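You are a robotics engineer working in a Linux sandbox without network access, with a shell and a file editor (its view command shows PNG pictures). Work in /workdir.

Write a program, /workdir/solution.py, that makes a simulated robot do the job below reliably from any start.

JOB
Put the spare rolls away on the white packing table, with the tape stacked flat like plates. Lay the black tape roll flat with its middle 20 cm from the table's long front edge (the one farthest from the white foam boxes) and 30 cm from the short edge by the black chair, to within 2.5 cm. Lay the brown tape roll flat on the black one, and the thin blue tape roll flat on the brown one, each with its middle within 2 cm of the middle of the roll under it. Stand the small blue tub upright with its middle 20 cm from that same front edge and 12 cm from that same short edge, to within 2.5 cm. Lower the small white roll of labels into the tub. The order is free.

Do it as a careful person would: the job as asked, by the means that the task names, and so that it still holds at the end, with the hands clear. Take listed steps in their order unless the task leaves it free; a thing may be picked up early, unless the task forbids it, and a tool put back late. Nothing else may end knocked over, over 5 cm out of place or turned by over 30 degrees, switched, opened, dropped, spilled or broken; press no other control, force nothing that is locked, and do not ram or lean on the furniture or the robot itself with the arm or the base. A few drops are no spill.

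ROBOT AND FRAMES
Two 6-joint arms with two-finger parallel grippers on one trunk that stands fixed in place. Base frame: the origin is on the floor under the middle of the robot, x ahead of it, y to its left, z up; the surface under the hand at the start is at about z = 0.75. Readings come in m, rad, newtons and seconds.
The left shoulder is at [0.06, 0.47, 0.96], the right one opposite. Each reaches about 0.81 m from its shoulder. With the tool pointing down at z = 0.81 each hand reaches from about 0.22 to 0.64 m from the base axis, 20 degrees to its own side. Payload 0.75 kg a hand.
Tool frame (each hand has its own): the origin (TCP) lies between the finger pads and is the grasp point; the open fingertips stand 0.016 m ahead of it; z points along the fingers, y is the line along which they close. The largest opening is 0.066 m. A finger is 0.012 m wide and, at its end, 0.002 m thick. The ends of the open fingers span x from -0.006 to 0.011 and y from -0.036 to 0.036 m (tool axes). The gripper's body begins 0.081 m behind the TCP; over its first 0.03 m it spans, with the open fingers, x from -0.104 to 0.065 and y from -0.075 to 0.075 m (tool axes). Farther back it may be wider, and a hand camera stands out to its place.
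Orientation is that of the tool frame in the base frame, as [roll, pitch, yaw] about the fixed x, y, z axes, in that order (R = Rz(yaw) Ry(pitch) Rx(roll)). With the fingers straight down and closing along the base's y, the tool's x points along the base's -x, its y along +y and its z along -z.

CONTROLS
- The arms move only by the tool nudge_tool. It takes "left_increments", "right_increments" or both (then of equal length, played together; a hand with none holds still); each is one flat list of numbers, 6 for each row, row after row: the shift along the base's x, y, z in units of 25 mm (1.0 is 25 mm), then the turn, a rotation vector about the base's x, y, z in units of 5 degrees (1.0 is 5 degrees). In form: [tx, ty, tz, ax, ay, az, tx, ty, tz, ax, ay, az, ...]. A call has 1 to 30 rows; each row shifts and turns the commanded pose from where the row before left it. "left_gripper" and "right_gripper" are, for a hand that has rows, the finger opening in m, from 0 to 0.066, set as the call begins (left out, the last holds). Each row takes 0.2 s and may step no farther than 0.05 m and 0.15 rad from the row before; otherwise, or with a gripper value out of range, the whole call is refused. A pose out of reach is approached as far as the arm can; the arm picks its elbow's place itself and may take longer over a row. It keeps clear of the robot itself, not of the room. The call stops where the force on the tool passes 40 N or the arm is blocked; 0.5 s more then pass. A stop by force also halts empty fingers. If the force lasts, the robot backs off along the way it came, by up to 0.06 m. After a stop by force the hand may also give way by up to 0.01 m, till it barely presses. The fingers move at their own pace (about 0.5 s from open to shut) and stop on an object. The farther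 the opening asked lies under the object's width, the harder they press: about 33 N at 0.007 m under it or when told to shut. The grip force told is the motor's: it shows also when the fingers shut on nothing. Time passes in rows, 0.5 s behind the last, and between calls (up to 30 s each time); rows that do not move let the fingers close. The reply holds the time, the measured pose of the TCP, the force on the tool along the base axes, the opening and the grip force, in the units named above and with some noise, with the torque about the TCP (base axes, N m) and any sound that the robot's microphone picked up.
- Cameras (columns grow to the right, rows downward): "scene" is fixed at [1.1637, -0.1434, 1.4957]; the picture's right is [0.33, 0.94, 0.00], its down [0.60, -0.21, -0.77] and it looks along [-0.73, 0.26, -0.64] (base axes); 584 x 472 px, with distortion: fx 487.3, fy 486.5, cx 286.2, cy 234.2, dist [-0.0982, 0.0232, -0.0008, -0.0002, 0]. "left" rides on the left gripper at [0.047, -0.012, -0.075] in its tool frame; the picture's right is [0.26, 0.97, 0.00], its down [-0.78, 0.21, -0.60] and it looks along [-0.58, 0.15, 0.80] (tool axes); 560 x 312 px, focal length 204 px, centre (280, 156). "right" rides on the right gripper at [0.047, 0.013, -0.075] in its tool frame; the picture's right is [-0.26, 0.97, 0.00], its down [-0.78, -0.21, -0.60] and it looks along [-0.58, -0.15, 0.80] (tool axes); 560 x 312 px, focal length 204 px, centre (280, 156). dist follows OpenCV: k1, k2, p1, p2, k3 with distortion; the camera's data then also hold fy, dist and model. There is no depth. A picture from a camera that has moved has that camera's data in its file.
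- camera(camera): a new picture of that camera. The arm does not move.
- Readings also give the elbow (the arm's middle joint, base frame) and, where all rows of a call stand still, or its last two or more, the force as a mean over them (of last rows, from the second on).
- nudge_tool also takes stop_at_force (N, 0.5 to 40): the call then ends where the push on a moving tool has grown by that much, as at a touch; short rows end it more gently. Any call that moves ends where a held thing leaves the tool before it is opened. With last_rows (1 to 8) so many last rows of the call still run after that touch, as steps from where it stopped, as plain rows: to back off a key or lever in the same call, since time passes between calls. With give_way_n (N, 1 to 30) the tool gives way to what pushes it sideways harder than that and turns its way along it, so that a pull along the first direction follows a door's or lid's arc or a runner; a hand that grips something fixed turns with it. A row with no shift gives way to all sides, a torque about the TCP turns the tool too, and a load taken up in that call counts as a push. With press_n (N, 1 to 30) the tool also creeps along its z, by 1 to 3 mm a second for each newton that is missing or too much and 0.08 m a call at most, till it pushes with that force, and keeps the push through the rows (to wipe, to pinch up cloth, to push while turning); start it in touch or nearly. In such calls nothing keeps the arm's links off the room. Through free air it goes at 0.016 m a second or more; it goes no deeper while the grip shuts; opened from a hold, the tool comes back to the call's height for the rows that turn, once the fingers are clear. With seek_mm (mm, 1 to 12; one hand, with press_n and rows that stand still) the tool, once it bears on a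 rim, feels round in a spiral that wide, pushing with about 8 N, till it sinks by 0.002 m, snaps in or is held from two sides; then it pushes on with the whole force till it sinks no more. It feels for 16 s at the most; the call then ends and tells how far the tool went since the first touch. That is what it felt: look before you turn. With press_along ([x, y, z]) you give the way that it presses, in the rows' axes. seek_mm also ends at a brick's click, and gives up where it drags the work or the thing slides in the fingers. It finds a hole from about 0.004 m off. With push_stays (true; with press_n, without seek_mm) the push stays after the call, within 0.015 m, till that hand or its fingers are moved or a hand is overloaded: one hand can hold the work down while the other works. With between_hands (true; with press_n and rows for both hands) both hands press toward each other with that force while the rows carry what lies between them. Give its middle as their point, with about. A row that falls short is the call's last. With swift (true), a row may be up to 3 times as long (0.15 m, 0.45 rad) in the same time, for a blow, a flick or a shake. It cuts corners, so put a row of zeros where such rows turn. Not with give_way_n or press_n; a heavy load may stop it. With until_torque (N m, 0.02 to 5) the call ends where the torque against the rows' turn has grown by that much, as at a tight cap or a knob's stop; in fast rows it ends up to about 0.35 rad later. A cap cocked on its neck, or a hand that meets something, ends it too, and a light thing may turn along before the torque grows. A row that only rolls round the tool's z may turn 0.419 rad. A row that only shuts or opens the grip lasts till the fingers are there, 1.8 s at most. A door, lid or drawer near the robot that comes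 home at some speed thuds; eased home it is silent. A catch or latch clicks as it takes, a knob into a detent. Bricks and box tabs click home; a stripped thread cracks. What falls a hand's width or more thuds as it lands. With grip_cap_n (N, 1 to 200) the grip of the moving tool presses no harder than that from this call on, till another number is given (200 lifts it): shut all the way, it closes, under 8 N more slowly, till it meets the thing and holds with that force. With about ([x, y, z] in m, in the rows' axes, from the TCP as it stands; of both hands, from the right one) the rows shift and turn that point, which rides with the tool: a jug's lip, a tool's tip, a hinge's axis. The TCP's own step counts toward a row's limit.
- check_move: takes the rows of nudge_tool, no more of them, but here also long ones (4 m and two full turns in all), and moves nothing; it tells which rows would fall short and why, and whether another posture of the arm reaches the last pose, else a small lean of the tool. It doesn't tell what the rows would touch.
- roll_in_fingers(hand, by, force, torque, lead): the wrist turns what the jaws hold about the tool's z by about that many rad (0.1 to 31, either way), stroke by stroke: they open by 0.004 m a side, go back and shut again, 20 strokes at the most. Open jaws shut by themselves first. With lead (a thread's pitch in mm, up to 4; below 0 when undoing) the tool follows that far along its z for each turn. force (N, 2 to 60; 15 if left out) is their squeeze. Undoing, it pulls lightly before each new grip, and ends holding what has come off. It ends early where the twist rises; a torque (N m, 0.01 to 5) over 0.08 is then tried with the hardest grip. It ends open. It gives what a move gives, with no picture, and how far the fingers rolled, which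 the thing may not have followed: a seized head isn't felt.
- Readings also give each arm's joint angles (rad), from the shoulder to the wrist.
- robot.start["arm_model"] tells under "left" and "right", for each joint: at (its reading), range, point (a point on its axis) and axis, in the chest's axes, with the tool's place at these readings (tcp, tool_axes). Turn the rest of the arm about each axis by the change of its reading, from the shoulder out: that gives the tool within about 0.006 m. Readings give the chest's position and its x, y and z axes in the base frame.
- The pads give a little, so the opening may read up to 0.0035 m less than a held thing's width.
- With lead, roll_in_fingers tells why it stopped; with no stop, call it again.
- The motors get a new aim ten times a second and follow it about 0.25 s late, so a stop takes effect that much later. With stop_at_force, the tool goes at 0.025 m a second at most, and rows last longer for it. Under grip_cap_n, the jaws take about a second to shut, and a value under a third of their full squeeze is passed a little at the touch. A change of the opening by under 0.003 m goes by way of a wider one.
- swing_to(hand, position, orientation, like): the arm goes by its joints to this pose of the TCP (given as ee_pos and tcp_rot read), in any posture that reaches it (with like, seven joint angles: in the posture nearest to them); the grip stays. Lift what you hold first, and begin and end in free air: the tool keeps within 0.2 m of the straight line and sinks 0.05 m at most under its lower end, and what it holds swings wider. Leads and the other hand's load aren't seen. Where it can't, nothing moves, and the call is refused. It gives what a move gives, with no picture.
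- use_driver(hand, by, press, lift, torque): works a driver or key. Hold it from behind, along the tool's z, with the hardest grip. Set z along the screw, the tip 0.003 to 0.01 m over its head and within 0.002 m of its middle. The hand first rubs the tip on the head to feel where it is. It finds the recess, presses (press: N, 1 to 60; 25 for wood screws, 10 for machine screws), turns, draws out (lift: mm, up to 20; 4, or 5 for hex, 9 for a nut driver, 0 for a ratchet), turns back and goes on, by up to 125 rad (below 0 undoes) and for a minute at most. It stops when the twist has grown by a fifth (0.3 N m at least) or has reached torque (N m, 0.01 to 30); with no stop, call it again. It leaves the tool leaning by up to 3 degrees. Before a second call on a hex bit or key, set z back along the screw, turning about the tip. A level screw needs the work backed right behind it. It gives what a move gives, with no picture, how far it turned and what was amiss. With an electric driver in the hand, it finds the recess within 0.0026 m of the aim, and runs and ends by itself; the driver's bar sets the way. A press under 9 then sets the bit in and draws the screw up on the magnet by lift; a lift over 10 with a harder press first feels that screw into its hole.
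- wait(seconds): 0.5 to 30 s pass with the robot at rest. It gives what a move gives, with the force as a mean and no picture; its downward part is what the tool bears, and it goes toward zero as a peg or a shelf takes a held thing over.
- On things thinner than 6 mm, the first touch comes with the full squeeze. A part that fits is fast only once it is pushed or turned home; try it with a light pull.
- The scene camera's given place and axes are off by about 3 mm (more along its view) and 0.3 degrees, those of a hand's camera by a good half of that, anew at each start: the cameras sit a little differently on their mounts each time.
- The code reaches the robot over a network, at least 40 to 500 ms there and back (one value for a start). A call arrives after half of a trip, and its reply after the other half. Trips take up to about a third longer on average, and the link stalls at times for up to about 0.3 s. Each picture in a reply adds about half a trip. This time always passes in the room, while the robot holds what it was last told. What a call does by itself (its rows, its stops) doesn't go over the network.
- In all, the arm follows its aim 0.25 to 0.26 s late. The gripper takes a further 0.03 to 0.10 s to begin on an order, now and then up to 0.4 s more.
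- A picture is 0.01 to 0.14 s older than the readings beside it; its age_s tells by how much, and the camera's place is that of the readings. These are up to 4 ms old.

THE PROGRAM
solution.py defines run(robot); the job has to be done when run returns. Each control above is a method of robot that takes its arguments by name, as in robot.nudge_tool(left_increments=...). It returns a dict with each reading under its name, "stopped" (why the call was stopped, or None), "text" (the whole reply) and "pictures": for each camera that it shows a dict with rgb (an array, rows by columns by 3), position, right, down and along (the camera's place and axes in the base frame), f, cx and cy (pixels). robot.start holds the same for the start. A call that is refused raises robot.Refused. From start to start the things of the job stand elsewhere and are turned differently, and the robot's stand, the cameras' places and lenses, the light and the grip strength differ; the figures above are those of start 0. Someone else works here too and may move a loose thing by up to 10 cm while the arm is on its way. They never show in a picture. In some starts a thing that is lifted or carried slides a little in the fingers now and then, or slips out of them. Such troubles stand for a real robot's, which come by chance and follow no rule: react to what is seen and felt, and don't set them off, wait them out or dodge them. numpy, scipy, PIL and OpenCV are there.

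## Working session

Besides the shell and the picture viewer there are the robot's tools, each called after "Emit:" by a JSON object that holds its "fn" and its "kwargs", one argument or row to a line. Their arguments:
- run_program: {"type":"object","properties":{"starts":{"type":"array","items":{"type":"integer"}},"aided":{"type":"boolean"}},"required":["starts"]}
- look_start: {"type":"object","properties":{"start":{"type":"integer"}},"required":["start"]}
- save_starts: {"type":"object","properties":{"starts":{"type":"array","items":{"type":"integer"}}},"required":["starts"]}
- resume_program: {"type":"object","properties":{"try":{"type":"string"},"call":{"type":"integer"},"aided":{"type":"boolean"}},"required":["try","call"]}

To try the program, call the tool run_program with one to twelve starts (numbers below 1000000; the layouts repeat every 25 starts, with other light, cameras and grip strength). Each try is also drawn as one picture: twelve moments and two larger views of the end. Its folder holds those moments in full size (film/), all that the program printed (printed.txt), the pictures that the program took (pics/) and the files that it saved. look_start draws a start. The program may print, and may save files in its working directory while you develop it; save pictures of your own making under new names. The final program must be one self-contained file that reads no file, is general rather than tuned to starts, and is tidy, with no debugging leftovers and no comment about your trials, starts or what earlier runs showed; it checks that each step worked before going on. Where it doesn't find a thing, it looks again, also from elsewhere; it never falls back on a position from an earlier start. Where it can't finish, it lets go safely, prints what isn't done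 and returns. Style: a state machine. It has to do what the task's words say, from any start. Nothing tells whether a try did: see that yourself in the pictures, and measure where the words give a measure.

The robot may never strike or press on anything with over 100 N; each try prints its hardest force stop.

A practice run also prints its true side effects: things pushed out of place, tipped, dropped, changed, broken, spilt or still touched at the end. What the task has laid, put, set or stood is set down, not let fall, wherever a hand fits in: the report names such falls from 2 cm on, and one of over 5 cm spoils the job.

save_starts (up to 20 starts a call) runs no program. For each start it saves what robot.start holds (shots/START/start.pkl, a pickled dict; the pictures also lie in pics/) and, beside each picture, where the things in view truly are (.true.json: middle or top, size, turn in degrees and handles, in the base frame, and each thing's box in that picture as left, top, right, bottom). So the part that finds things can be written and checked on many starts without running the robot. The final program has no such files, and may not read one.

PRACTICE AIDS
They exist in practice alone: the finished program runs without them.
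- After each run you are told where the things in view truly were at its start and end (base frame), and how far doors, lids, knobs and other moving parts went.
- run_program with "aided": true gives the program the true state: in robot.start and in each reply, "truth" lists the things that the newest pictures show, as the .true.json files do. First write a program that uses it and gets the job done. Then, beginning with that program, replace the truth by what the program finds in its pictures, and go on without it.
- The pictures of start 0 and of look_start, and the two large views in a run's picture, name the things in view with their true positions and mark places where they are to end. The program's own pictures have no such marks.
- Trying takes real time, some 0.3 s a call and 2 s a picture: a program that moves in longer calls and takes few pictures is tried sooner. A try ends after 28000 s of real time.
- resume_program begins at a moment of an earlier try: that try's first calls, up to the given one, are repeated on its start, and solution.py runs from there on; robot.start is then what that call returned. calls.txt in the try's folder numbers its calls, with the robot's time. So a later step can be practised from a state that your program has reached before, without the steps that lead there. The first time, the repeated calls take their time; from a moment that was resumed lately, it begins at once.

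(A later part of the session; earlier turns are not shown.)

```bash
cd /workdir; cat src/c_arm.py src/d_plan.py
```

```text
# ---------------------------------------------------------------- the arms

# One finger's outer corners in the tool frame, with y counted from half the opening.
FINGER_WEDGE = np.array([[-0.002, -0.002, 0.017], [0.011, -0.002, 0.017], [0.011, 0.001, 0.017],
                         [-0.002, 0.001, 0.017], [0.02, 0.003, -0.031], [0.02, 0.026, -0.031],
                         [-0.012, 0.026, -0.031], [-0.021, 0.006, -0.056], [-0.021, 0.028, -0.056],
                         [0.02, 0.028, -0.062], [0.02, 0.007, -0.062], [0.0, 0.007, -0.075]])
FINGER_KNUCKLE = np.array([[x, y, z] for y in (0.005, 0.028) for x, z in
                           ((0.02, -0.036), (0.026, -0.043), (0.0285, -0.05), (0.026, -0.056),
                            (0.021, -0.06), (0.0, -0.075), (0.0, -0.04))])
HAND_BOXES = (grid([-0.035, 0.035], [-0.078, 0.078], [-0.075, -0.125]),
              grid([-0.107, 0.07], [-0.035, 0.035], [-0.075, -0.15]),
              grid([-0.045, 0.045], [-0.04, 0.04], [-0.12, -0.23]))
TOOL_IN_WRIST = np.array([[0.0, 0.0, 1.0], [0.0, 1.0, 0.0], [-1.0, 0.0, 0.0]])
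# Joints: waist, lift of the upper arm, bend of the elbow, then the wrist's roll, pitch and twist.
FRICTION = np.array([0.003, 0.02, 0.009, 0.002, 0.004, 0.002])      # how far each trails its aim
JOINT_RANGE = np.array([[-3.0, 0.16, 0.1, -3.0, 0.1, -3.0], [3.0, 3.0, 2.85, 3.0, 2.19, 3.0]])
ERROR_SPREAD = np.r_[np.radians([1, 0.7, 0.7, 3, 2, 3]), 0.01, 0.01]
LONGEST_REACH = 0.598
WIDE_OPEN = 0.066
TRAVEL_Z = 1.0
ROW_UNITS = np.array([[0.025], [np.radians(5)]])
ROWS_PER_CALL = 30


def on_both_fingers(points, opening):
    return [(points + [0, opening / 2, 0]) * [1, side, 1] for side in (1, -1)]


class Arm:
    """One arm. Its poses are given in the scene camera's frame.

    The joints' readings are off by errors that the hand camera's sightings reveal,
    and the joints trail their aims, so every aim leads by the friction and the sag.
    """

    def __init__(self, robot, side):
        self.robot, self.side = robot, side
        model = robot.start["arm_model"][side]
        points = np.array([*model["point"], model["tcp"]]) + robot.start["chest position"]
        self.shoulder = points[1]
        self.upper, self.fore, self.hand = np.linalg.norm(np.diff(points[1::2], axis=0), axis=1)
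        self.outward = np.sign(self.shoulder[1])
        self.errors = np.zeros(8)       # six joint errors, and the shift to the scene camera's frame
        self.sightings = []
        self.parked = False
        self.take(robot.start)
        self.aim_here()

    def take(self, reply):
        axes = Rotation.from_euler("xyz", reply[self.side + "_tcp_rot"]).as_matrix()
        self.reading = frame(axes, reply[self.side + "_ee_pos"])
        self.joints = self.solve(self.reading)
        self.gap = reply[self.side + "_finger_gap"]

    def aim_here(self):
        """At the start and after a stop, the robot's aim is the pose that it has got to."""
        self.aim, self.heading, self.sag = self.reading, np.zeros(6), np.zeros(6)

    # -- geometry

    def forward(self, joints):
        waist, lift, bend, roll, pitch, twist = np.moveaxis(joints, -1, 0)
        upper = yaw_matrix(waist) @ turn_about(1, -lift)
        fore = upper @ turn_about(1, bend)
        axes = fore @ turn_about(0, roll) @ turn_about(1, pitch) @ turn_about(0, twist) @ TOOL_IN_WRIST
        return frame(axes, self.shoulder + self.upper * upper[..., 0] + self.fore * fore[..., 0]
                     + self.hand * axes[..., 2])

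    def wrist_from_shoulder(self, pose):
        return backed_off(pose, self.hand)[..., :3, 3] - self.shoulder

    def solve(self, pose, limit=0.605):
        """Joints for tool poses; a wrist beyond the limit is drawn in at the same height."""
        x, y, z = np.moveaxis(self.wrist_from_shoulder(pose), -1, 0)
        out = np.minimum(np.hypot(x, y), np.sqrt(np.maximum(limit ** 2 - z * z, 0.01)))
        cosine = (out * out + z * z - self.upper ** 2 - self.fore ** 2) / (2 * self.upper * self.fore)
        waist, bend = np.arctan2(y, x), np.arccos(np.clip(cosine, -1, 1))
        lift = np.arctan2(z, out) + np.arctan2(self.fore * np.sin(bend),
                                               self.upper + self.fore * np.cos(bend))
        m = turn_about(1, lift - bend) @ yaw_matrix(-waist) @ pose[..., :3, :3] @ TOOL_IN_WRIST.T
        return np.stack([waist, lift, bend, np.arctan2(m[..., 1, 0], -m[..., 2, 0]),
                         np.arccos(np.clip(m[..., 0, 0], -1, 1)),
                         np.arctan2(m[..., 0, 1], m[..., 0, 2])], -1)

    def true_pose(self, joints, errors):
        return shifted(self.forward(joints + errors[:6]), np.r_[errors[6:], 0])

    @property
    def pose(self):
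        return self.true_pose(self.joints, self.errors)

    def joints_for(self, pose):
        return self.solve(shifted(pose, -np.r_[self.errors[6:], 0]), LONGEST_REACH) - self.errors[:6]

    def strain(self, pose):
        """How awkward tool poses are for this arm; infinite where it cannot take them."""
        _, lift, _, roll, pitch, twist = np.moveaxis(self.joints_for(pose), -1, 0)
        reach = np.linalg.norm(self.wrist_from_shoulder(pose) - np.r_[self.errors[6:], 0], axis=-1)
        room = np.linalg.norm(pose[..., :2, 3] - self.shoulder[:2], axis=-1)
        limits = np.stack([(reach - 0.545) / 0.048, (0.24 - room) / 0.07, (0.28 - lift) / 0.095,
                           (pitch - 1.9) / 0.22, (0.7 - pitch) / 0.35, (abs(roll) - 0.8) / 0.8,
                           (abs(twist) - 2.2) / 0.65])
        tilt = np.arccos(np.clip(-pose[..., 2, 2], -1, 1))
        cost = np.sum(np.maximum(limits, 0) ** 2, 0) + 0.8 * tilt ** 2 + 0.1 * roll ** 2 + 0.03 * twist ** 2
        return np.where(limits.max(0) > 1, np.inf, cost)

    def crosswise(self, point):
        """The yaw of a line through point that lies square to the arm."""
        x, y, _ = point - self.shoulder
        return np.arctan2(y, x) + np.pi / 2

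    def finger_parts(self):
        return [placed_at(self.pose, finger) for part in (FINGER_WEDGE, FINGER_KNUCKLE)
                for finger in on_both_fingers(part, self.gap)]

    def body_parts(self):
        """Convex bodies that enclose the whole arm."""
        waist, lift = self.joints[:2]
        elbow = self.shoulder + self.upper * (yaw_matrix(waist) @ turn_about(1, -lift))[:, 0]
        chain = self.shoulder - 0.1 * UP, self.shoulder, elbow, backed_off(self.pose, self.hand)[:3, 3]
        ball = 0.06 * unit(grid(*[[-1.0, 0.0, 1.0]] * 3))
        links = [np.vstack([a + ball, b + ball]) for a, b in zip(chain, chain[1:])]
        return links + [placed_at(self.pose, box) for box in HAND_BOXES] + self.finger_parts()

    # -- the hand camera

    def picture(self):
        picture = Picture(self.robot.camera(camera=self.side)["pictures"][self.side])
        picture.correct(self.pose @ np.linalg.inv(self.reading))
        for part in self.finger_parts():
            picture.cover(picture.hidden, part, 4)
        return picture

    def calibrate(self, picture, pairs):
        """Fit the errors to all things seen so far; pairs hold (seen by the hand, known)."""
        before = self.pose
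        for seen, known in pairs:
            loose = {TUB: [0.005, 0.005, 0.003, 0.03, 0.03, 0.06],
                     LABELS: [0.003, 0.003, 0.003, 0.08, 0.08, np.inf]}
            spread = np.array(loose.get(seen.shape, [0.003, 0.003, 0.002, 0.015, 0.015, np.inf]))
            self.sightings.append((self.joints, np.linalg.inv(before) @ seen.pose, known.pose,
                                   spread / seen.shown))
        if not pairs:
            return
        joints, in_tool, known, spread = (np.array(column) for column in zip(*self.sightings))

        def misfit(scaled):
            seen = self.true_pose(joints, scaled * ERROR_SPREAD) @ in_tool
            turned = turn_vector(seen[:, :3, :3] @ np.swapaxes(known[:, :3, :3], 1, 2))
            return np.r_[scaled, (np.c_[seen[:, :3, 3] - known[:, :3, 3], turned] / spread).ravel()]

        self.errors = least_squares(misfit, self.errors / ERROR_SPREAD, loss="soft_l1").x * ERROR_SPREAD
        picture.correct(self.pose @ np.linalg.inv(before))

    # -- moving

    def send(self, aims, opening=None):
        """Play the aims as rows. False if the robot refused them or stopped on the way."""
        poses = [self.aim]
        for aim in aims:
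            shift, rotation = step_between(poses[-1], aim)
            parts = int(max(np.linalg.norm(shift) / 0.048, np.linalg.norm(rotation) / 0.145)) + 1
            poses += list(poses_between(poses[-1], aim, np.arange(1, parts + 1) / parts))
        grip = {} if opening is None else {self.side + "_gripper": opening}
        for first in range(0, len(poses) - 1, ROWS_PER_CALL):
            part = poses[first:first + ROWS_PER_CALL + 1]
            rows = np.array(list(map(step_between, part, part[1:]))) / ROW_UNITS
            try:
                reply = self.robot.nudge_tool(**{self.side + "_increments": rows.ravel().tolist()}, **grip)
            except self.robot.Refused:
                return False
            self.take(reply)
            self.aim = part[-1]
            if reply["stopped"] or "out of reach" in reply["text"]:
                self.aim_here()
                return False
        return True

    def aim_for(self, joints):
        return self.forward(np.clip(joints + self.sag + self.heading * FRICTION, *JOINT_RANGE))

    def drive(self, path, free=True):
        """Go through joint readings. In free air the miss at the end tells the sag."""
        aims, anchor = [], self.joints
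        for joints in path:
            moving = abs(joints - anchor) > 0.002
            self.heading = np.where(moving, np.sign(joints - anchor), self.heading)
            anchor = np.where(moving, joints, anchor)
            aims.append(self.aim_for(joints))
        self.parked = False
        if not self.send(aims):
            return False
        if free:
            self.sag = np.clip(self.sag + path[-1] - self.joints, -0.12, 0.12)
        return True

    def go(self, *poses, pace=0.02, free=True):
        """Go in straight lines, at pace metres a row."""
        path, last = [], self.pose
        for pose in poses:
            shift, rotation = step_between(last, pose)
            rows = int(max(np.linalg.norm(shift), 0.25 * np.linalg.norm(rotation)) / pace) + 1
            path += list(self.joints_for(poses_between(last, pose, np.arange(1, rows + 1) / rows)))
            last = pose
        return self.drive(path, free)

    def miss(self, pose):
        return pose[:3, 3] - self.pose[:3, 3]

    def settle(self, pose, within=0.0025):
        """Go to a pose in free air and correct what is left; a miss that stays tells of a touch."""
        sag, miss = self.sag, np.inf
        for _ in range(4):
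            if not self.go(pose, pace=0.015):
                return False
            before, miss = miss, np.linalg.norm(self.miss(pose))
            if miss > max(0.8 * before, 0.012):
                self.sag = sag
                return False
            if miss < within:
                break
        return miss < 0.008

    def swing(self, joints):
        """Turn the joints evenly; for the long ways high above the table."""
        change = joints - self.joints
        shift, _ = step_between(self.reading, self.forward(joints))
        rows = int(max(abs(change).max(), abs(change[0] - change[5]), 3 * np.linalg.norm(shift)) / 0.12) + 1
        return self.drive(self.joints + np.outer(np.arange(1, rows + 1) / rows, change))

    def high_above(self, pose):
        return shifted(pose, UP * max(TRAVEL_Z - pose[2, 3], 0))

    def travel(self, pose):
        """Go up, across and down to a pose."""
        if self.pose[2, 3] < TRAVEL_Z - 0.03 and not self.go(self.high_above(self.pose), pace=0.035):
            return False
        return self.swing(self.joints_for(self.high_above(pose))) and self.go(pose, pace=0.03)

    def pointing_down(self, waist, out, height):
        axes = yaw_matrix(waist)
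        position = self.shoulder + out * axes[:, 0] + UP * (height - self.shoulder[2])
        return frame(axes * [-1, 1, -1], position)

    def park(self):
        """Fold the arm beside the robot, out of the scene camera's and the other arm's way."""
        if not self.parked:
            self.parked = self.travel(self.pointing_down(self.outward * 1.45, 0.22, TRAVEL_Z + 0.03))
        return self.parked

    def grip(self, opening):
        """Set the fingers, with the arm at ease where it stands."""
        return self.send([self.aim_for(self.joints)] * 4, opening)


# ---------------------------------------------------------------- planning

HOVER = 0.1         # how far back along the fingers a grasp begins
CARRY_GAP = 0.025   # kept between a carried thing and all else
OPENING = {BLACK: 0.046, BROWN: 0.044, BLUE: 0.046, TUB: 0.036, LABELS: WIDE_OPEN}
GRIP_DEPTH = {BLACK: 0.016, BROWN: 0.016, BLUE: 0.003, TUB: 0.013, LABELS: 0.012}
SHALLOW_GRIP = 0.003


def upright_holds(shape, depth, lean):
    """Poses in a thing's frame: across the labels, or on the wall of a tape roll or the tub."""
    top = UP * (shape.height / 2 - depth)
    if shape is LABELS:
        return frame(yaw_matrix(np.radians(np.arange(0, 360, 15))), top)
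    holds = []
    for axes in yaw_matrix(np.radians(np.arange(0, 360, 15 if shape.is_round else 90))):
        out = axes[:, 1]
        taper = abs(out[:2]) @ shape.taper / shape.height
        wall = abs(out[:2]) @ shape.straight + shape.radius - shape.wall / 2 - taper * depth
        holds += [frame(axes @ turn_about(0, -taper - lean) @ yaw_matrix(side), top + wall * out)
                  for side in (0, np.pi)]
    return np.array(holds)


@cache
def grasps(shape):
    """Tool poses in a thing's frame before and after the fingers shut, and what each grasp costs.

    For a far thing the fingers may lean off its wall; shutting them then tips it up into line.
    """
    corners = FINGER_WEDGE[:7]
    finger = np.vstack([corners + part * (corner - corners) for corner in corners for part in (0.25, 0.5)])
    fingers = np.vstack(on_both_fingers(finger, OPENING[shape]))
    kinds = [(depth, np.arange(-50, 51, 10)) for depth in sorted({GRIP_DEPTH[shape], SHALLOW_GRIP})]
    if shape is LABELS:     # across its middle, for when it lies on its side
        kinds.append((shape.height / 2, np.r_[-130:-39:10, 40:131:10]))
    found = []
    for depth, angles in kinds:
        tilts = frame(turn_about(1, np.pi + np.radians(angles)), np.zeros(3))
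        for lean in np.radians([0] if shape is LABELS else [0, 15, 30, 45]):
            before, after = ((upright_holds(shape, depth, angle)[:, None] @ tilts).reshape(-1, 4, 4)
                             for angle in (lean, 0.0))
            room = Thing(shape, np.zeros(3)).distance(placed_at(before, fingers)).min(-1)
            cost = 40 * abs(GRIP_DEPTH[shape] - depth) + 3 * lean + 2 * (lean > 0)
            cost += 3 * ramp(room, 0.008, 0.0) ** 2 * (shape is not LABELS)
            found.append((before[room > 0], after[room > 0], cost[room > 0]))
    return [np.concatenate(column) for column in zip(*found)]


def hand_points(opening):
    """Points on the outside of the fingers, and on the underside of the hand, in the tool frame."""
    parts = np.linspace(0, 1, 4)[:, None]
    flanks = [FINGER_WEDGE[a] + parts * (FINGER_WEDGE[b] - FINGER_WEDGE[a]) for a, b in ((2, 5), (3, 6))]
    finger = np.vstack([*flanks, FINGER_WEDGE[7:9], FINGER_KNUCKLE[[2, 9]]])
    body = [grid([-0.03, 0.03], np.linspace(-0.075, 0.075, 5), [-0.08]),
            grid([-0.104, -0.07, 0.065], [-0.03, 0.03], [-0.08, -0.13])]
    return np.vstack(on_both_fingers(finger, opening)), np.vstack(body)


@dataclass
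class Surroundings:
    """What a hand or a carried thing must keep clear of."""
    things: list
    clutter: np.ndarray     # distance from unknown things over the table's grid
    entered: tuple = ()     # the shapes that the fingers may reach into

    def without(self, *shapes):
        return replace(self, things=[thing for thing in self.things if thing.shape not in shapes])

    def from_solids(self, points):
        outside = np.maximum(PLATFORM[0] - UP - points, points - PLATFORM[1])
        gaps = [np.linalg.norm(np.maximum(outside, 0), axis=-1)]
        gaps += [thing.distance(points, hollow=thing.shape in self.entered) for thing in self.things]
        return np.min(gaps, 0)

    def from_clutter(self, points):
        """Unknown things are taken for heaps that rise from their outline."""
        cells = (points[..., :2] - np.array(SEARCH_AREA)[:, 0]) / CELL
        flat = map_coordinates(self.clutter, np.moveaxis(cells, -1, 0), order=1, mode="nearest")
        return np.maximum(flat, 0.7 * (points[..., 2] - TABLE_Z - 0.02 + flat))

    def crowding(self, poses, opening):
        """How tight it is for the hand at these poses; infinite where it would touch."""
        fingers, body = (placed_at(poses, points) for points in hand_points(opening))
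        hand = np.concatenate([fingers, body], -2)
        gap = np.minimum(self.from_solids(hand).min(-1), body[..., 2].min(-1) - TABLE_Z - 0.008)
        cost = 2 * ramp(gap, 0.03, 0.004) ** 2 + ramp(self.from_clutter(hand).min(-1), 0.025, -0.01) ** 2
        return np.where((gap < 0.004) | (fingers[..., 2].min(-1) < TABLE_Z - 0.002), np.inf, cost)


@dataclass
class Goal:
    """Where the middle of a shape's foot is to rest, on or in which thing, and which way up."""
    shape: Shape
    foot: np.ndarray
    under: Thing = None
    final: bool = True
    best_yaw: float = None
    posture: np.ndarray = field(default_factory=lambda: np.eye(3))

    @classmethod
    def upon(cls, shape, under):
        rise = TUB_FLOOR - TUB.height / 2 if under.shape is TUB else under.shape.height / 2
        return cls(shape, under.centre + UP * rise, under)

    def pose(self, yaw):
        below = Thing(self.shape, np.zeros(3), self.posture).foot
        return frame(yaw_matrix(yaw) @ self.posture, self.foot - UP * below)

    def thing(self, yaw=0.0):
        return Thing(self.shape, self.foot).at(self.pose(yaw))


def pick_costs(arm, thing, around):
    """The best grasps of a thing that the arm can take, as grasps gives them."""
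    around = replace(around, entered=tuple(other.shape for other in around.things if rests_on(thing, other)))
    entries, holds, cost = grasps(thing.shape)
    poses = thing.pose @ entries
    cost = cost + arm.strain(poses)
    cost += 0.3 * np.minimum(arm.strain(shifted(poses, 0.06 * UP)), 5)
    cost += 0.3 * np.minimum(arm.strain(backed_off(poses, HOVER)), 5)
    able = np.isfinite(cost)
    cost[able] += np.max([around.crowding(backed_off(poses[able], back), OPENING[thing.shape])
                          for back in (0.0, 0.05)], 0)
    best = np.argsort(cost)[:min(np.isfinite(cost).sum(), 300)]
    return entries[best], holds[best], cost[best]


def place_costs(arm, goal, holds, start, around):
    """Yaws at the goal, and the cost of each hold with each yaw; start holds the tool's poses before."""
    yaws = np.radians(np.arange(0, 360, 10))
    poses = goal.pose(yaws) @ holds[:, None]
    rise = 0.11 if goal.under and goal.under.shape is TUB else 0.04
    cost = arm.strain(poses) + 0.5 * arm.strain(shifted(poses, rise * UP))
    twisted = abs(arm.joints_for(poses)[..., 5] - arm.joints_for(start)[:, None, 5])
    cost += np.where(twisted < 2.0, 0.15 * twisted ** 2, np.inf)
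    if goal.best_yaw is not None:
        cost += np.sin(yaws - goal.best_yaw) ** 2
    if goal.under and goal.under.shape is TUB:
        across = abs(poses[..., :3, 1] @ goal.under.axes[:, 1])
        cost += np.where((across < 0.3) & (poses[..., 2, 2] < -0.82), 10 * across ** 2, np.inf)
    if goal.under:
        around = around.without(goal.under.shape)
    if not goal.shape.is_round:
        gap = around.from_solids(placed_at(goal.pose(yaws), Thing(goal.shape, np.zeros(3)).hull())).min(-1)
        cost += np.where(gap > 0.004, 2 * ramp(gap, 0.03, 0.004) ** 2, np.inf)
    able = np.isfinite(cost)
    cost[able] += around.crowding(poses[able], OPENING[goal.shape])
    return yaws, cost


@dataclass
class Move:
    """One thing to be taken from where it is to a goal."""
    arm: Arm
    thing: Thing
    goal: Goal
    entry: np.ndarray   # the tool's pose in the thing's frame before the fingers shut
    hold: np.ndarray    # and after
    yaw: float          # of the thing at the goal
    cost: float

    @property
    def grasp(self):
        return self.thing.pose @ self.entry

    @property
    def place(self):
        return self.goal.pose(self.yaw) @ self.hold


def plan_move(arms, thing, goal, around, failed=()):
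    """The easiest way for one of the arms, unlike the failed grasps, or None."""
    around = around.without(thing.shape)
    moves = []
    for arm in arms:
        entries, holds, pick = pick_costs(arm, thing, around)
        if not len(holds):
            continue
        start = thing.pose @ entries
        for grasp in failed:
            pick += 0.6 * ramp(np.linalg.norm(start - grasp, axis=(1, 2)), 1.0, 0.2)
        yaws, cost = place_costs(arm, goal, holds, start, around)
        cost += pick[:, None]
        i, j = np.unravel_index(np.argmin(cost), cost.shape)
        if np.isfinite(cost[i, j]):
            moves.append(Move(arm, thing, goal, entries[i], holds[i], yaws[j], cost[i, j]))
    return min(moves, key=lambda move: move.cost, default=None)


def free_spots(shape, table, around, keep_free, cost):
    """Goals on bare table for a thing that has to wait, the cheapest first and well spread."""
    spots = grid(*(np.arange(low, high, 0.02) for low, high in SEARCH_AREA), [TABLE_Z])
    around = replace(around, things=around.without(shape).things + keep_free)
    room = np.min([table.margin(spots) + 0.01, around.from_clutter(spots),
                   around.from_solids(spots + 0.02 * UP)], 0) - shape.extent
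    spots, room = spots[room > 0.02], room[room > 0.02]
    chosen = []
    for spot in spots[np.argsort(cost(spots) - 2 * np.minimum(room, 0.05))]:
        if all(np.linalg.norm(spot - other) > 0.07 for other in chosen):
            chosen.append(spot)
    return [Goal(shape, spot, final=False) for spot in chosen[:6]]


def route(move, around):
    """A low way for the loaded hand that ends above the goal, round or over what stands between."""
    start, end = move.arm.pose, move.place
    way = (end - start)[:3, 3] * [1, 1, 0]
    load = placed_at(np.linalg.inv(move.hold), Thing(move.thing.shape, np.zeros(3)).hull()[::3])
    points = np.vstack([load, *hand_points(move.arm.gap)])
    parts = np.linspace(0, 1, int(np.linalg.norm(way) / 0.025) + 4)
    lifts = np.arange(0, 0.25, 0.01)
    routes = []
    for swerve in np.array([0, 0.2, -0.2, 0.4, -0.4]):
        poses = shifted(poses_between(start, end, parts),
                        np.outer(swerve * np.sin(np.pi * parts), np.cross(UP, way)))
        lowest = placed_at(poses, points)[..., 2].min(-1)
        poses = shifted(poses, np.outer(TABLE_Z + CARRY_GAP - lowest, UP))
        swept = placed_at(shifted(poses[:, None], np.outer(lifts, UP)), points)
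        blocked = np.minimum(around.from_solids(swept), around.from_clutter(swept) + 0.01).min(-1) < CARRY_GAP
        lift = maximum_filter1d(np.max(blocked * (lifts + 0.01), 1), 3)
        poses = shifted(poses, np.outer(lift, UP))
        cost = lift.mean() + 0.03 * abs(swerve) + 0.02 * np.minimum(move.arm.strain(poses), 5).max()
        routes.append((cost, poses))
    return min(routes, key=lambda route: route[0])[1]
```

```bash
cd /workdir; cat src/dev.py src/scen.py; cat tmp/states.sh tmp/brief.sh tmp/dev.sh; sh tmp/states.sh runs/013_*
```

```text
# ======================================================== development hooks
import pickle, time as _time, traceback, builtins
_LOG = open('log.txt', 'w')
def print(*a):
    builtins.print(*a, file=_LOG, flush=True)
    if str(a[0]).startswith(('Not done', 'Traceback')): builtins.print(*a)
np.set_printoptions(suppress=True, linewidth=200, precision=1)
_NAMES = {'duct tape': BLACK, 'packing tape roll': BROWN, 'masking tape': BLUE, 'blue tub': TUB, 'label roll': LABELS}
_D = dict(t=0.0, truth={}, n=0, pics=0, log=[], shots=[])
class _Robot:
    def __init__(s, robot):
        s.r = robot; s.Refused = robot.Refused; s.start = robot.start; s.note(robot.start)
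    def note(s, r):
        _D['t'] = r.get('time_s', _D['t'])
        for t in r.get('truth', []) or []:
            if t['name'] in _NAMES: _D['truth'][_NAMES[t['name']]] = t
    def nudge_tool(s, **k):
        r = s.r.nudge_tool(**k); s.note(r); _D['n'] += 1; _D['last'] = r
        if r['stopped']: print('   STOPPED call', _D['n'], r['stopped'])
        for line in r['text'].splitlines():
            if 'sound' in line.lower() or 'heard' in line.lower(): print('   SOUND call', _D['n'], line)
        return r
    def wait(s, **k):
        r = s.r.wait(**k); s.note(r); _D['n'] += 1
        return r
    def camera(s, **k):
        r = s.r.camera(**k); s.note(r); _D['n'] += 1
        j = _D['job']; T = lambda t: (t.shape.name, t.centre, t.axes, t.quality, t.shown)
        shot = dict(r['pictures'][k['camera']]); shot['rgb'] = cv2.imencode('.png', np.asarray(shot['rgb'], np.uint8))[1]
        m = j.move
        _D['shots'].append(dict(n=_D['n'], t=_D['t'], cam=k['camera'], shot=shot, state=_D['state'], truth={a.name: b for a, b in _D['truth'].items()}, now=[t['name'] for t in r.get('truth', []) or []],
            things=[T(t) for t in j.things.values()], held=j.held and j.held.name, table=j.table and (j.table.corner, j.table.yaw),
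            arms={a.side: (a.errors.copy(), a.joints.copy(), a.reading.copy(), a.gap, len(a.sightings)) for a in j.arms},
            move=m and (m.arm.side, T(m.thing), m.hold.copy(), m.goal.foot.copy(), m.yaw)))
        return r
def _err(t):
    tr = _D['truth'].get(t.shape)
    return f"{t.shape.colour} q{t.quality:.2f} s{t.shown:.2f} l{np.degrees(t.lean):.0f} " + (str((t.centre - tr['centre']) * 1000) + f" tl{tr['tilt']}" if tr else str(t.centre * 1000))
def _wrap(cls, name, after):
    f = getattr(cls, name)
    def g(self, *a, **k):
        r = f(self, *a, **k); after(self, r, *a, **k); return r
    g.__name__ = name
    setattr(cls, name, g)
def _draw(pic, things, tag):
    im = np.clip(pic.tone[:, :, ::-1] * 190, 0, 255).astype(np.uint8)
    im[pic.hidden > 0] = im[pic.hidden > 0] // 4 * 3 + np.array([0, 0, 50], np.uint8)
    for t in things:
        if t is None: continue
        for u in pic.project(edge_table(pic, t)[1]): cv2.circle(im, tuple(int(v) for v in np.clip(u + .5, -99, 9999)), 1, (0, 255, 0), -1)
    cv2.imwrite(f"d{_D['n']:03d}_{tag}.jpg", im)
_wrap(Arm, 'go', lambda s, r, *p, **k: print(f"     go#{_D['n']} miss", s.miss(p[-1]) * 1000, 'F', np.array(_D['last'][s.side + '_force']), f'gap {s.gap*1000:.1f}', '' if k.get('free', True) else 'contact?'))
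_wrap(Arm, 'calibrate', lambda s, r, pic, pairs: print('     calib', [f"{a.shape.colour} {a.quality:.2f} {np.linalg.norm(a.centre-b.centre)*1000:.0f}" for a, b in pairs], np.degrees(s.errors[:6]), s.errors[6:] * 1000))
def _loc(s, r, pic, known):
    print(f"     locate#{_D['n']}", _err(r) if r else None, (r.centre - known.centre) * 1000 if r else ''); _draw(pic, [r or known], 'loc')
_wrap(Job, 'locate', _loc)
_fcu = fit_close_up
def fit_close_up(pic, *a):
    r = _fcu(pic, *a); _D['qs'] = (_D['qs'] if _D.get('fit', [0])[0] is pic else []) + [r.quality]; _D['fit'] = (pic, r); return r
def _hold(s, r):
    pic, fit = _D['fit']; fit = replace(s.in_hand(), quality=max(_D['qs'][-6:] if len(_D['qs']) else [0]), shown=fit.shown); print(f"     hold#{_D['n']}", bool(r), np.round(_D['qs'], 2).tolist(), _err(fit), np.linalg.inv(s.move.hold)[:3, 3] * 1000, np.degrees(np.linalg.inv(s.move.hold)[:2, 2]), f'gap {s.move.arm.gap*1000:.1f}'); _draw(pic, [fit], 'hold')
_wrap(Job, 'check_hold', _hold)
_ft = find_things
def find_things(pic, table, shapes, last):
    r = _ft(pic, table, shapes, last)
    print(f"     find#{_D['n']}", ' | '.join(_err(r[s]) if s in r else s.colour + ' MISSING' for s in shapes), [s.colour for s in changes(last, r)]); _draw(pic, r.values(), 'find')
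    return r
_drive = Arm.drive
def drive(s, path, free=True):
    b = (s.joints.copy(), s.heading.copy(), s.sag.copy(), s.solve(s.aim))
    r = _drive(s, path, free)
    _D['log'].append((s.side, free, r, *b, np.array(path), s.joints.copy(), s.heading.copy(), s.solve(s.aim), s.gap))
    return r
Arm.drive = drive
def run(robot):
    job = _D['job'] = Job(_Robot(robot)); state = job.survey
    try:
        while state:
            t0 = _time.process_time(); name = _D['state'] = state.__name__
            print(f"{_D['t']:.0f}s #{_D['n']} {name}")
            state = state()
            if name == 'choose' and job.move:
                m = job.move; print('   ', m.thing.shape.name, m.arm.side, 'final' if m.goal.final else 'ASIDE', f'cost {m.cost:.2f} tilt {np.degrees(np.arccos(-m.grasp[2,2])):.0f}', m.thing.centre * 1000, m.goal.foot * 1000)
    except Exception:
        print(traceback.format_exc())
    pickle.dump(_D['log'], open('joints.pkl', 'wb'))
    pickle.dump(dict(shots=_D['shots'], start={k: v for k, v in robot.start.items() if k != 'pictures'}), open('shots.pkl', 'wb'))

# ======================================================== development scenarios (the robot itself upsets things)
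_LAY = {(0.32, 0.118): 0, (0.27, 0.158): 1, (0.301, 0.14): 2, (0.325, 0.25): 3, (0.276, 0.186): 4, (0.317, 0.122): 5, (0.311, 0.3): 6, (0.287, 0.176): 7, (0.249, 0.19): 8, (0.264, 0.3): 9, (0.269, 0.224): 10, (0.253, 0.23): 11, (0.318, 0.274): 12, (0.269, 0.309): 13, (0.283, 0.24): 14, (0.309, 0.232): 15, (0.315, 0.119): 16, (0.382, 0.184): 17, (0.34, 0.184): 18, (0.279, 0.118): 19, (0.267, 0.15): 20, (0.291, 0.279): 21, (0.325, 0.2): 22, (0.318, 0.2): 23, (0.271, 0.25): 24}
_SC = {0: ('drop', LABELS, 0.0), 6: ('drop', BROWN, 0.085), 7: ('drop', BLUE, 0.09), 8: ('drop', LABELS, 0.06),
       9: ('shift', BROWN, 0), 10: ('shift', BLUE, 0), 11: ('tip', LABELS, 0.9), 12: ('tip', LABELS, -0.9), 13: ('drop', LABELS, 0.055), 4: ('drop', LABELS, 0.045), 1: ('drop', BROWN, 0.06)}
def _sc():
    if 'sc' not in _D:
        c = _D['truth'][BLACK]['centre']; _D['sc'] = _SC.get(_LAY[c[0], c[1]]); print('SCENARIO', _D['sc'] and (_D['sc'][0], _D['sc'][1].name, *_D['sc'][2:]))
    return _D['sc']
_lower = Job.lower
def lower(s):
    sc = _sc(); m = s.move; a = m.arm
    if sc and sc[0] == 'drop' and s.held is sc[1]:
        _D['sc'] = None
        way = unit((m.thing.centre - m.goal.foot) * [1, 1, 0])
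        if s.held is LABELS: way = m.goal.under.axes[:, 1] * np.sign(m.goal.under.axes[:, 1] @ way)
        a.settle(shifted(a.pose, way * sc[2] + (0.03 if s.held is TUB else 0.008) * UP)); a.grip(WIDE_OPEN); a.grip(WIDE_OPEN)
        return s.lost
    return _lower(s)
Job.lower = lower
_align = Job.align
def align(s):
    sc = _sc()
    if sc and sc[0] == 'shift' and s.held is sc[1]:
        _D['sc'] = None; s.table.corner = s.table.corner - _OFF; return s.carry
    return _align(s)
Job.align = align
_OFF = np.array([0.06, -0.03, 0])
_find_table = find_table
def find_table(*a):
    t = _find_table(*a); sc = _sc()
    if sc and sc[0] == 'shift': t.corner = t.corner + _OFF
    return t
_carry = Job.carry
def carry(s):
    sc = _sc(); a = s.move.arm
    if sc and sc[0] == 'tip' and s.held is sc[1]:
        _D['sc'] = None; p = a.pose
        a.go(frame(turn(sc[2] * p[:3, 0]) @ p[:3, :3], p[:3, 3] + 0.02 * UP)); a.grip(WIDE_OPEN); a.grip(WIDE_OPEN); a.go(backed_off(a.pose, 0.05))
        return s.lost
    return _carry(s)
Job.carry = carry
for d in "$@"; do echo "== $d: $(grep -E '^[0-9]+s #|^    [a-z]|STOPPED|Not done|Traceback' $d/log.txt | sed -E 's/^[0-9]+s #[0-9]+ //; s/^    (black|brown|blue tape|blue tub|roll of labels).* (left|right) (final|ASIDE) cost ([0-9.]+) tilt ([0-9]+).*/[\1 \2 \3 \4 t\5]/; s/^ +STOPPED call ([0-9]+).*\): (.{20}).*/STOP#\1(\2)/' | tr '\n' ' ' | sed -e 's/survey choose //g; s/approach descend grip lift carry align lower check_rest release withdraw/OK/g')"; done
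grep -v -e '^     go' -e '^     calib' $1/log.txt | grep -v -E '^[0-9]+s #[0-9]+ (choose|descend|grip|lift|withdraw|release|check_rest|lower|align|approach)$' | sed -e 's/ tl0//g; s/ l0//g' | cut -c1-200
cat /workdir/src/[a-z]_*.py > /workdir/tmp/sol.py; cat /workdir/tmp/sol.py /workdir/src/dev.py > /workdir/solution.py
== runs/013_start204: [black left final 0.00 t0] OK [brown right final 0.50 t10] OK [blue tub right final 0.27 t11] OK [roll of labels right final 0.49 t10] approach descend grip lift carry align lower lost withdraw [roll of labels right ASIDE 3.74 t10] approach descend withdraw [roll of labels right ASIDE 3.33 t0] approach withdraw [roll of labels right ASIDE 3.34 t0] approach descend Traceback (most recent call last):     state = state()     moved = arm.settle(backed_off(move.grasp, tips_above))     if not self.go(pose, pace=0.015):     r = f(self, *a, **k); after(self, r, *a, **k); return r     path += list(self.joints_for(poses_between(last, pose, np.arange(1, rows + 1) / rows))) 
== runs/013_start208: [black left final 0.02 t0] OK [brown left final 0.32 t10] OK [blue tub right final 2.51 t30] OK [roll of labels right final 0.80 t10] approach descend grip lift carry align lower lost withdraw choose finish Not done: the roll of labels is not in its place. Not done: the blue tape roll is not in its place. 
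== runs/013_start212: [black left final 0.03 t0] OK [brown left final 0.03 t0] approach descend withdraw [brown left final 0.07 t0] OK [blue tub left final 0.52 t20] OK [roll of labels left final 0.92 t20] approach descend grip lift carry lost withdraw [roll of labels left final 0.95 t20] approach descend grip lift carry STOP#152(the held thing left ) lost withdraw [roll of labels left final 0.98 t20] OK [blue tape left final 0.14 t10] OK choose finish 
== runs/013_start213: [black left final 0.09 t10] approach descend withdraw [black left final 0.14 t10] OK [brown left final 0.00 t0] OK [blue tub left final 0.55 t20] OK [roll of labels left final 1.03 t20] approach descend grip lift carry align lower lost withdraw [roll of labels left ASIDE 7.73 t33] approach descend withdraw [roll of labels left ASIDE 7.72 t33] approach descend withdraw [roll of labels left ASIDE 7.73 t33] approach descend withdraw [roll of labels left ASIDE 7.72 t33] approach descend withdraw [roll of labels left ASIDE 7.72 t33] approach descend withdraw [roll of labels left ASIDE 7.73 t33] approach descend withdraw [roll of labels left ASIDE 7.72 t33] approach descend withdraw [blue tape left final 0.07 t0] OK choose finish Not done: the roll of labels is not in its place. 
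```

```bash
cd /workdir; cat src/b_scene.py; grep -n "lost" -A60 runs/013_start208/log.txt | head -80
```

```text
# ---------------------------------------------------------------- reading the scene

@dataclass
class Table:
    """The corner between the front edge and the short edge on the robot's right."""
    corner: np.ndarray
    yaw: float

    def spot(self, from_front, from_short):
        return self.corner + yaw_matrix(self.yaw) @ [from_front, from_short, 0.0]

    def margin(self, points):
        """How far points lie inside of these two edges."""
        return np.min(((points - self.corner) @ yaw_matrix(self.yaw))[..., :2], -1)


def edge_steps(picture, hidden, yaw, axis, places, span):
    """Step from floor to table across lines: one row for each place, nan where hidden."""
    axes = yaw_matrix(yaw)
    points = places[:, None, None] * axes[:, axis] + span[:, None] * axes[:, 1 - axis] + UP * TABLE_Z
    pixels = picture.project(points)
    inward = 1.2 * unit(picture.project(points + 1e-3 * axes[:, axis]) - pixels)

    def across(image, width):
        inner, outer = (map_coordinates(image, [p[..., 1], p[..., 0]], order=1, mode="nearest")
                        for p in (pixels + width * inward, pixels - width * inward))
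        return inner - outer

    # The table is brighter than the floor and, in the robot's shadow too, less green.
    greener = gaussian_filter1d(across(picture.green, 1.5), 2, axis=1)
    step = across(picture.light, 1) - 8 * greener
    step *= picture.bare[picture.cell(pixels + 3 * inward)]
    return np.where(picture.shows(pixels, hidden), step, np.nan)


def find_table(picture, things):
    """The innermost long straight steps toward the robot and toward its right, or None."""
    hidden = picture.hidden.copy()
    for body in [grid(*PLATFORM.T)] + [thing.hull() for thing in things]:
        picture.cover(hidden, body)
    places = np.arange(0.05, 0.45, 0.002), np.arange(-0.62, 0.1, 0.002)
    spans = np.arange(-0.2, 0.9, 0.01), np.arange(0.22, 0.8, 0.005)

    def support(yaw, axis):
        step = edge_steps(picture, hidden, yaw, axis, places[axis], spans[axis])
        shown = np.isfinite(step).sum(1) + 8
        return (np.nansum(ramp(step, 0.03, 0.11), 1) / shown,
                np.nansum(np.clip(step, 0, 0.4), 1) / shown)

    def sharpness(yaw):
        return sum(np.max(np.prod(support(yaw, axis), 0)) for axis in (0, 1))

    yaw = max(np.radians(np.arange(-10, 10.1, 1.0)), key=sharpness)
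    yaw = max(yaw + np.radians(np.arange(-0.75, 0.8, 0.125)), key=sharpness)
    corner = []
    for axis in (0, 1):
        share, strength = support(yaw, axis)
        if share.max() < 0.4:
            return None
        inner_end = places[axis][share > 0.75 * share.max()][-1]
        near = np.flatnonzero(abs(places[axis] - inner_end + 0.002) < 0.013)
        weight = np.maximum(strength[near] - 0.7 * strength[near].max(), 0)
        corner.append(weight @ places[axis][near] / weight.sum())
    return Table(yaw_matrix(yaw) @ [*corner, TABLE_Z], float(yaw))


def fit_near(picture, guess, others, reach):
    """Fit a thing within reach of a guess; its height stays, and its lean unless it is propped up."""
    hidden = picture.hidden_from(guess, others)
    found = scan(picture, guess, flat_shifts(reach, 0.005), hidden)
    lean = 0.15 if guess.lean > 0.1 and not guess.is_tipped else 0.0
    yaw = 0.2 if guess.lean > 0.1 or not guess.shape.is_round else 0.0
    return refine(picture, found, hidden, found, [0.05, 0.05, lean / 50, lean, lean, yaw])


def search_table(picture, table, shape, postures, others):
    """Look all over the table for a shape in the given postures; the few best fits."""
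    tell = picture.masks[COLOURS.index("brown" if shape is BLACK else shape.colour)]
    total = cv2.integral(tell * (picture.hidden == 0))
    anchors = grid(*(np.arange(low, high, 0.05) for low, high in SEARCH_AREA), [TABLE_Z])
    anchors = anchors[table.margin(anchors) > -0.01] if table else anchors
    box = grid([-0.025, 0.025], [-0.025, 0.025], [0, shape.height])
    pixels = picture.project(anchors[:, None] + box)
    (v0, u0), (v1, u1) = picture.cell(pixels.min(1)), picture.cell(pixels.max(1))
    share = (total[v1, u1] - total[v0, u1] - total[v1, u0] + total[v0, u0]) / ((v1 - v0) * (u1 - u0) + 1)
    guesses = []
    for anchor in anchors[share > 0.03]:
        for axes in postures:
            thing = Thing(shape, np.zeros(3), axes)
            thing.centre = anchor - UP * thing.foot
            guesses.append(scan(picture, thing, flat_shifts(0.025, 0.00625), picture.hidden))
    guesses.sort(key=lambda thing: -thing.quality)
    return [fit_near(picture, guess, others, 0.01) for guess in guesses[:5]]


def postures(shape, upset):
    """How a shape may rest: upright or, after a fall, leaning or on its side."""
    if not upset:
        return [yaw_matrix(a) for a in np.radians([0] if shape.is_round else np.arange(0, 180, 15))]
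    leans = [[0, np.pi / 2, 0]]
    if shape in TAPES:
        leans += [[0, lean, 0] for lean in (0.3, 0.55, 0.85, 1.15)]
    tipped = [turn(lean) for lean in leans]
    if shape is TUB:
        tipped.append(turn([np.pi / 2, 0, 0]))
    return [yaw_matrix(a) @ axes for axes in tipped for a in np.radians(np.arange(0, 360, 20))]


def in_view(picture, thing, others):
    """The share of a thing's edges that the picture can show."""
    pixels = picture.project(edge_table(picture, thing)[1])
    return picture.shows(pixels, picture.hidden_from(thing, others)).mean()


def find_thing(picture, table, shape, last, others):
    """The best pose of one shape among the others: where it last was, on or in them, or anywhere."""
    def possible(thing):
        return thing.shown > 0.1 and not any(clashes(thing, other) for other in others)

    def best(found):
        return max(filter(possible, found), key=lambda thing: thing.quality + 0.2 * thing.shown,
                   default=None)

    found = [fit_near(picture, last, others, 0.01)] if last else []
    if found and found[0].quality > SURE and possible(found[0]):
        return found[0]
    if last and last.foot > TABLE_Z + 0.015:
        found.append(fit_near(picture, last, [], 0.11))
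    for other in others:
        if shape is LABELS and other.shape is TUB:
            feet = [other.foot + TUB_FLOOR]
        elif shape in TAPES and other.shape in TAPES:
            feet = [other.top, other.foot - shape.height]
        else:
            continue
        fits = [fit_near(picture, standing(shape, other.centre, foot), others, 0.045)
                for foot in feet if foot > TABLE_Z - 0.005]
        found += [fit for fit in fits if rests_on(fit, other) or rests_on(other, fit)]
    for upset in (False, True):
        thing = best(found)
        if thing and thing.quality > (FOUND if upset else SURE):
            break
        found += [thing for thing in search_table(picture, table, shape, postures(shape, upset), others)
                  if thing.shown > 0.35]
    thing = best(found)
    return thing if thing and thing.quality > DOUBTFUL else None


def find_unmoved(picture, shapes, last):
    """The known things, but of the given shapes only those that plainly show where they last were."""
    things = {}
    for shape, thing in last.items():
        if shape not in shapes:
            things[shape] = thing
            continue
        fit = fit_near(picture, thing, [other for other in last.values() if other is not thing], 0.01)
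        if fit.quality > SURE and fit.shown > 0.1 and fit.offset_from(thing.centre) < 0.02:
            things[shape] = fit
    return things


def under_its_load(roll, last, things):
    """A roll whose load still lies at the same height went wherever that went; else None."""
    for shape in TAPES:
        if shape in last and shape in things and things[shape].shown and rests_on(last[shape], roll):
            shift = things[shape].centre - last[shape].centre
            if abs(shift[2]) < 0.005 and things[shape].lean < 0.1:
                return roll.at(shifted(roll.pose, shift)) if np.linalg.norm(shift) > 0.02 else roll
    return None


def find_things(picture, table, shapes, last):
    """The given shapes in a picture; one that is hidden stays where it last was, with nothing shown.

    Of those that have to be sought, the upper ones come first. A second round
    follows a change, since it then knows better what hides what.
    """
    things = find_unmoved(picture, shapes, last)
    sought = sorted((shape for shape in shapes if shape not in things),
                    key=lambda shape: -last[shape].foot if shape in last else 0)
    for _ in range(2):
        for shape in sought:
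            hint = things.pop(shape, None) or last.get(shape)
            others = list(things.values())
            if shape in last and (roll := under_its_load(last[shape], last, things)):
                things[shape] = roll
            elif hint and in_view(picture, hint, others) < 0.2:
                things[shape] = replace(hint, shown=0.0)
            elif thing := find_thing(picture, table, shape, hint, others):
                things[shape] = thing
        if not changes(last, things):
            break
    return things


def changes(before, after):
    """The shapes that came, went or moved."""
    return [shape for shape in SHAPES if (shape in before) != (shape in after) or shape in before
            and np.linalg.norm(before[shape].centre - after[shape].centre) > 0.012]


def find_clutter(picture, table, things):
    """Over a grid on the table, the distance from whatever else shows there (below 0 inside it)."""
    hidden = picture.hidden.copy()
    for body in [grid(*PLATFORM.T)] + [thing.hull() for thing in things]:
        picture.cover(hidden, body, 5)
    xs, ys = (np.arange(low, high + 0.1, CELL) for low, high in SEARCH_AREA)
    spots = grid(xs, ys, [TABLE_Z + 0.01])
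    pixels = picture.project(spots)
    covered = cv2.erode((~picture.bare).astype(np.uint8), np.ones((3, 3), np.uint8))
    taken = picture.shows(pixels, hidden) & (covered[picture.cell(pixels)] > 0) & (table.margin(spots) > 0.03)
    taken = taken.reshape(len(xs), len(ys)).astype(np.uint8)
    outside, inside = (cv2.distanceTransform(mask, cv2.DIST_L2, 5) for mask in (1 - taken, taken))
    return np.clip(CELL * (outside - inside), -0.1, 1.0)


def fit_close_up(picture, guess, others, shifts, spread, pivot=None):
    """Fit a thing to a hand camera's picture; what the picture leaves open stays as guessed."""
    hidden = picture.hidden_from(guess, others)
    thing = scan(picture, guess, shifts, hidden)
    for _ in range(2):
        thing = refine(picture, thing, hidden, guess, spread, pivot)
    return thing
153:172s #114 lost
154-173s #115 withdraw
155-173s #115 survey
156-     go#116 miss [-1.  -3.1 -1.8] F [ 0.3  1.2 -7.8] gap 66.1 
157-     go#119 miss [1.7 2.9 2.1] F [ 0.5  8.3 -7.5] gap 66.1 
158-     find#120 black q0.92 s0.24 l0 [-0.   0.1 -0. ] tl0 | brown q0.82 s1.00 l0 [ 0.8  0.4 -0. ] tl0 | blue q0.92 s1.00 l0 [-0.2  0.3  0.5] tl0 | navy q0.88 s1.00 l0 [ 1.7  1.4 -0. ] tl0 | paper q0.51 s1.00 l90 [274.  230.5   0. ] tl90 ['paper']
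159-184s #120 choose
160-184s #120 choose
161-184s #120 finish
162-Not done: the roll of labels is not in its place.
163-Not done: the blue tape roll is not in its place.
```

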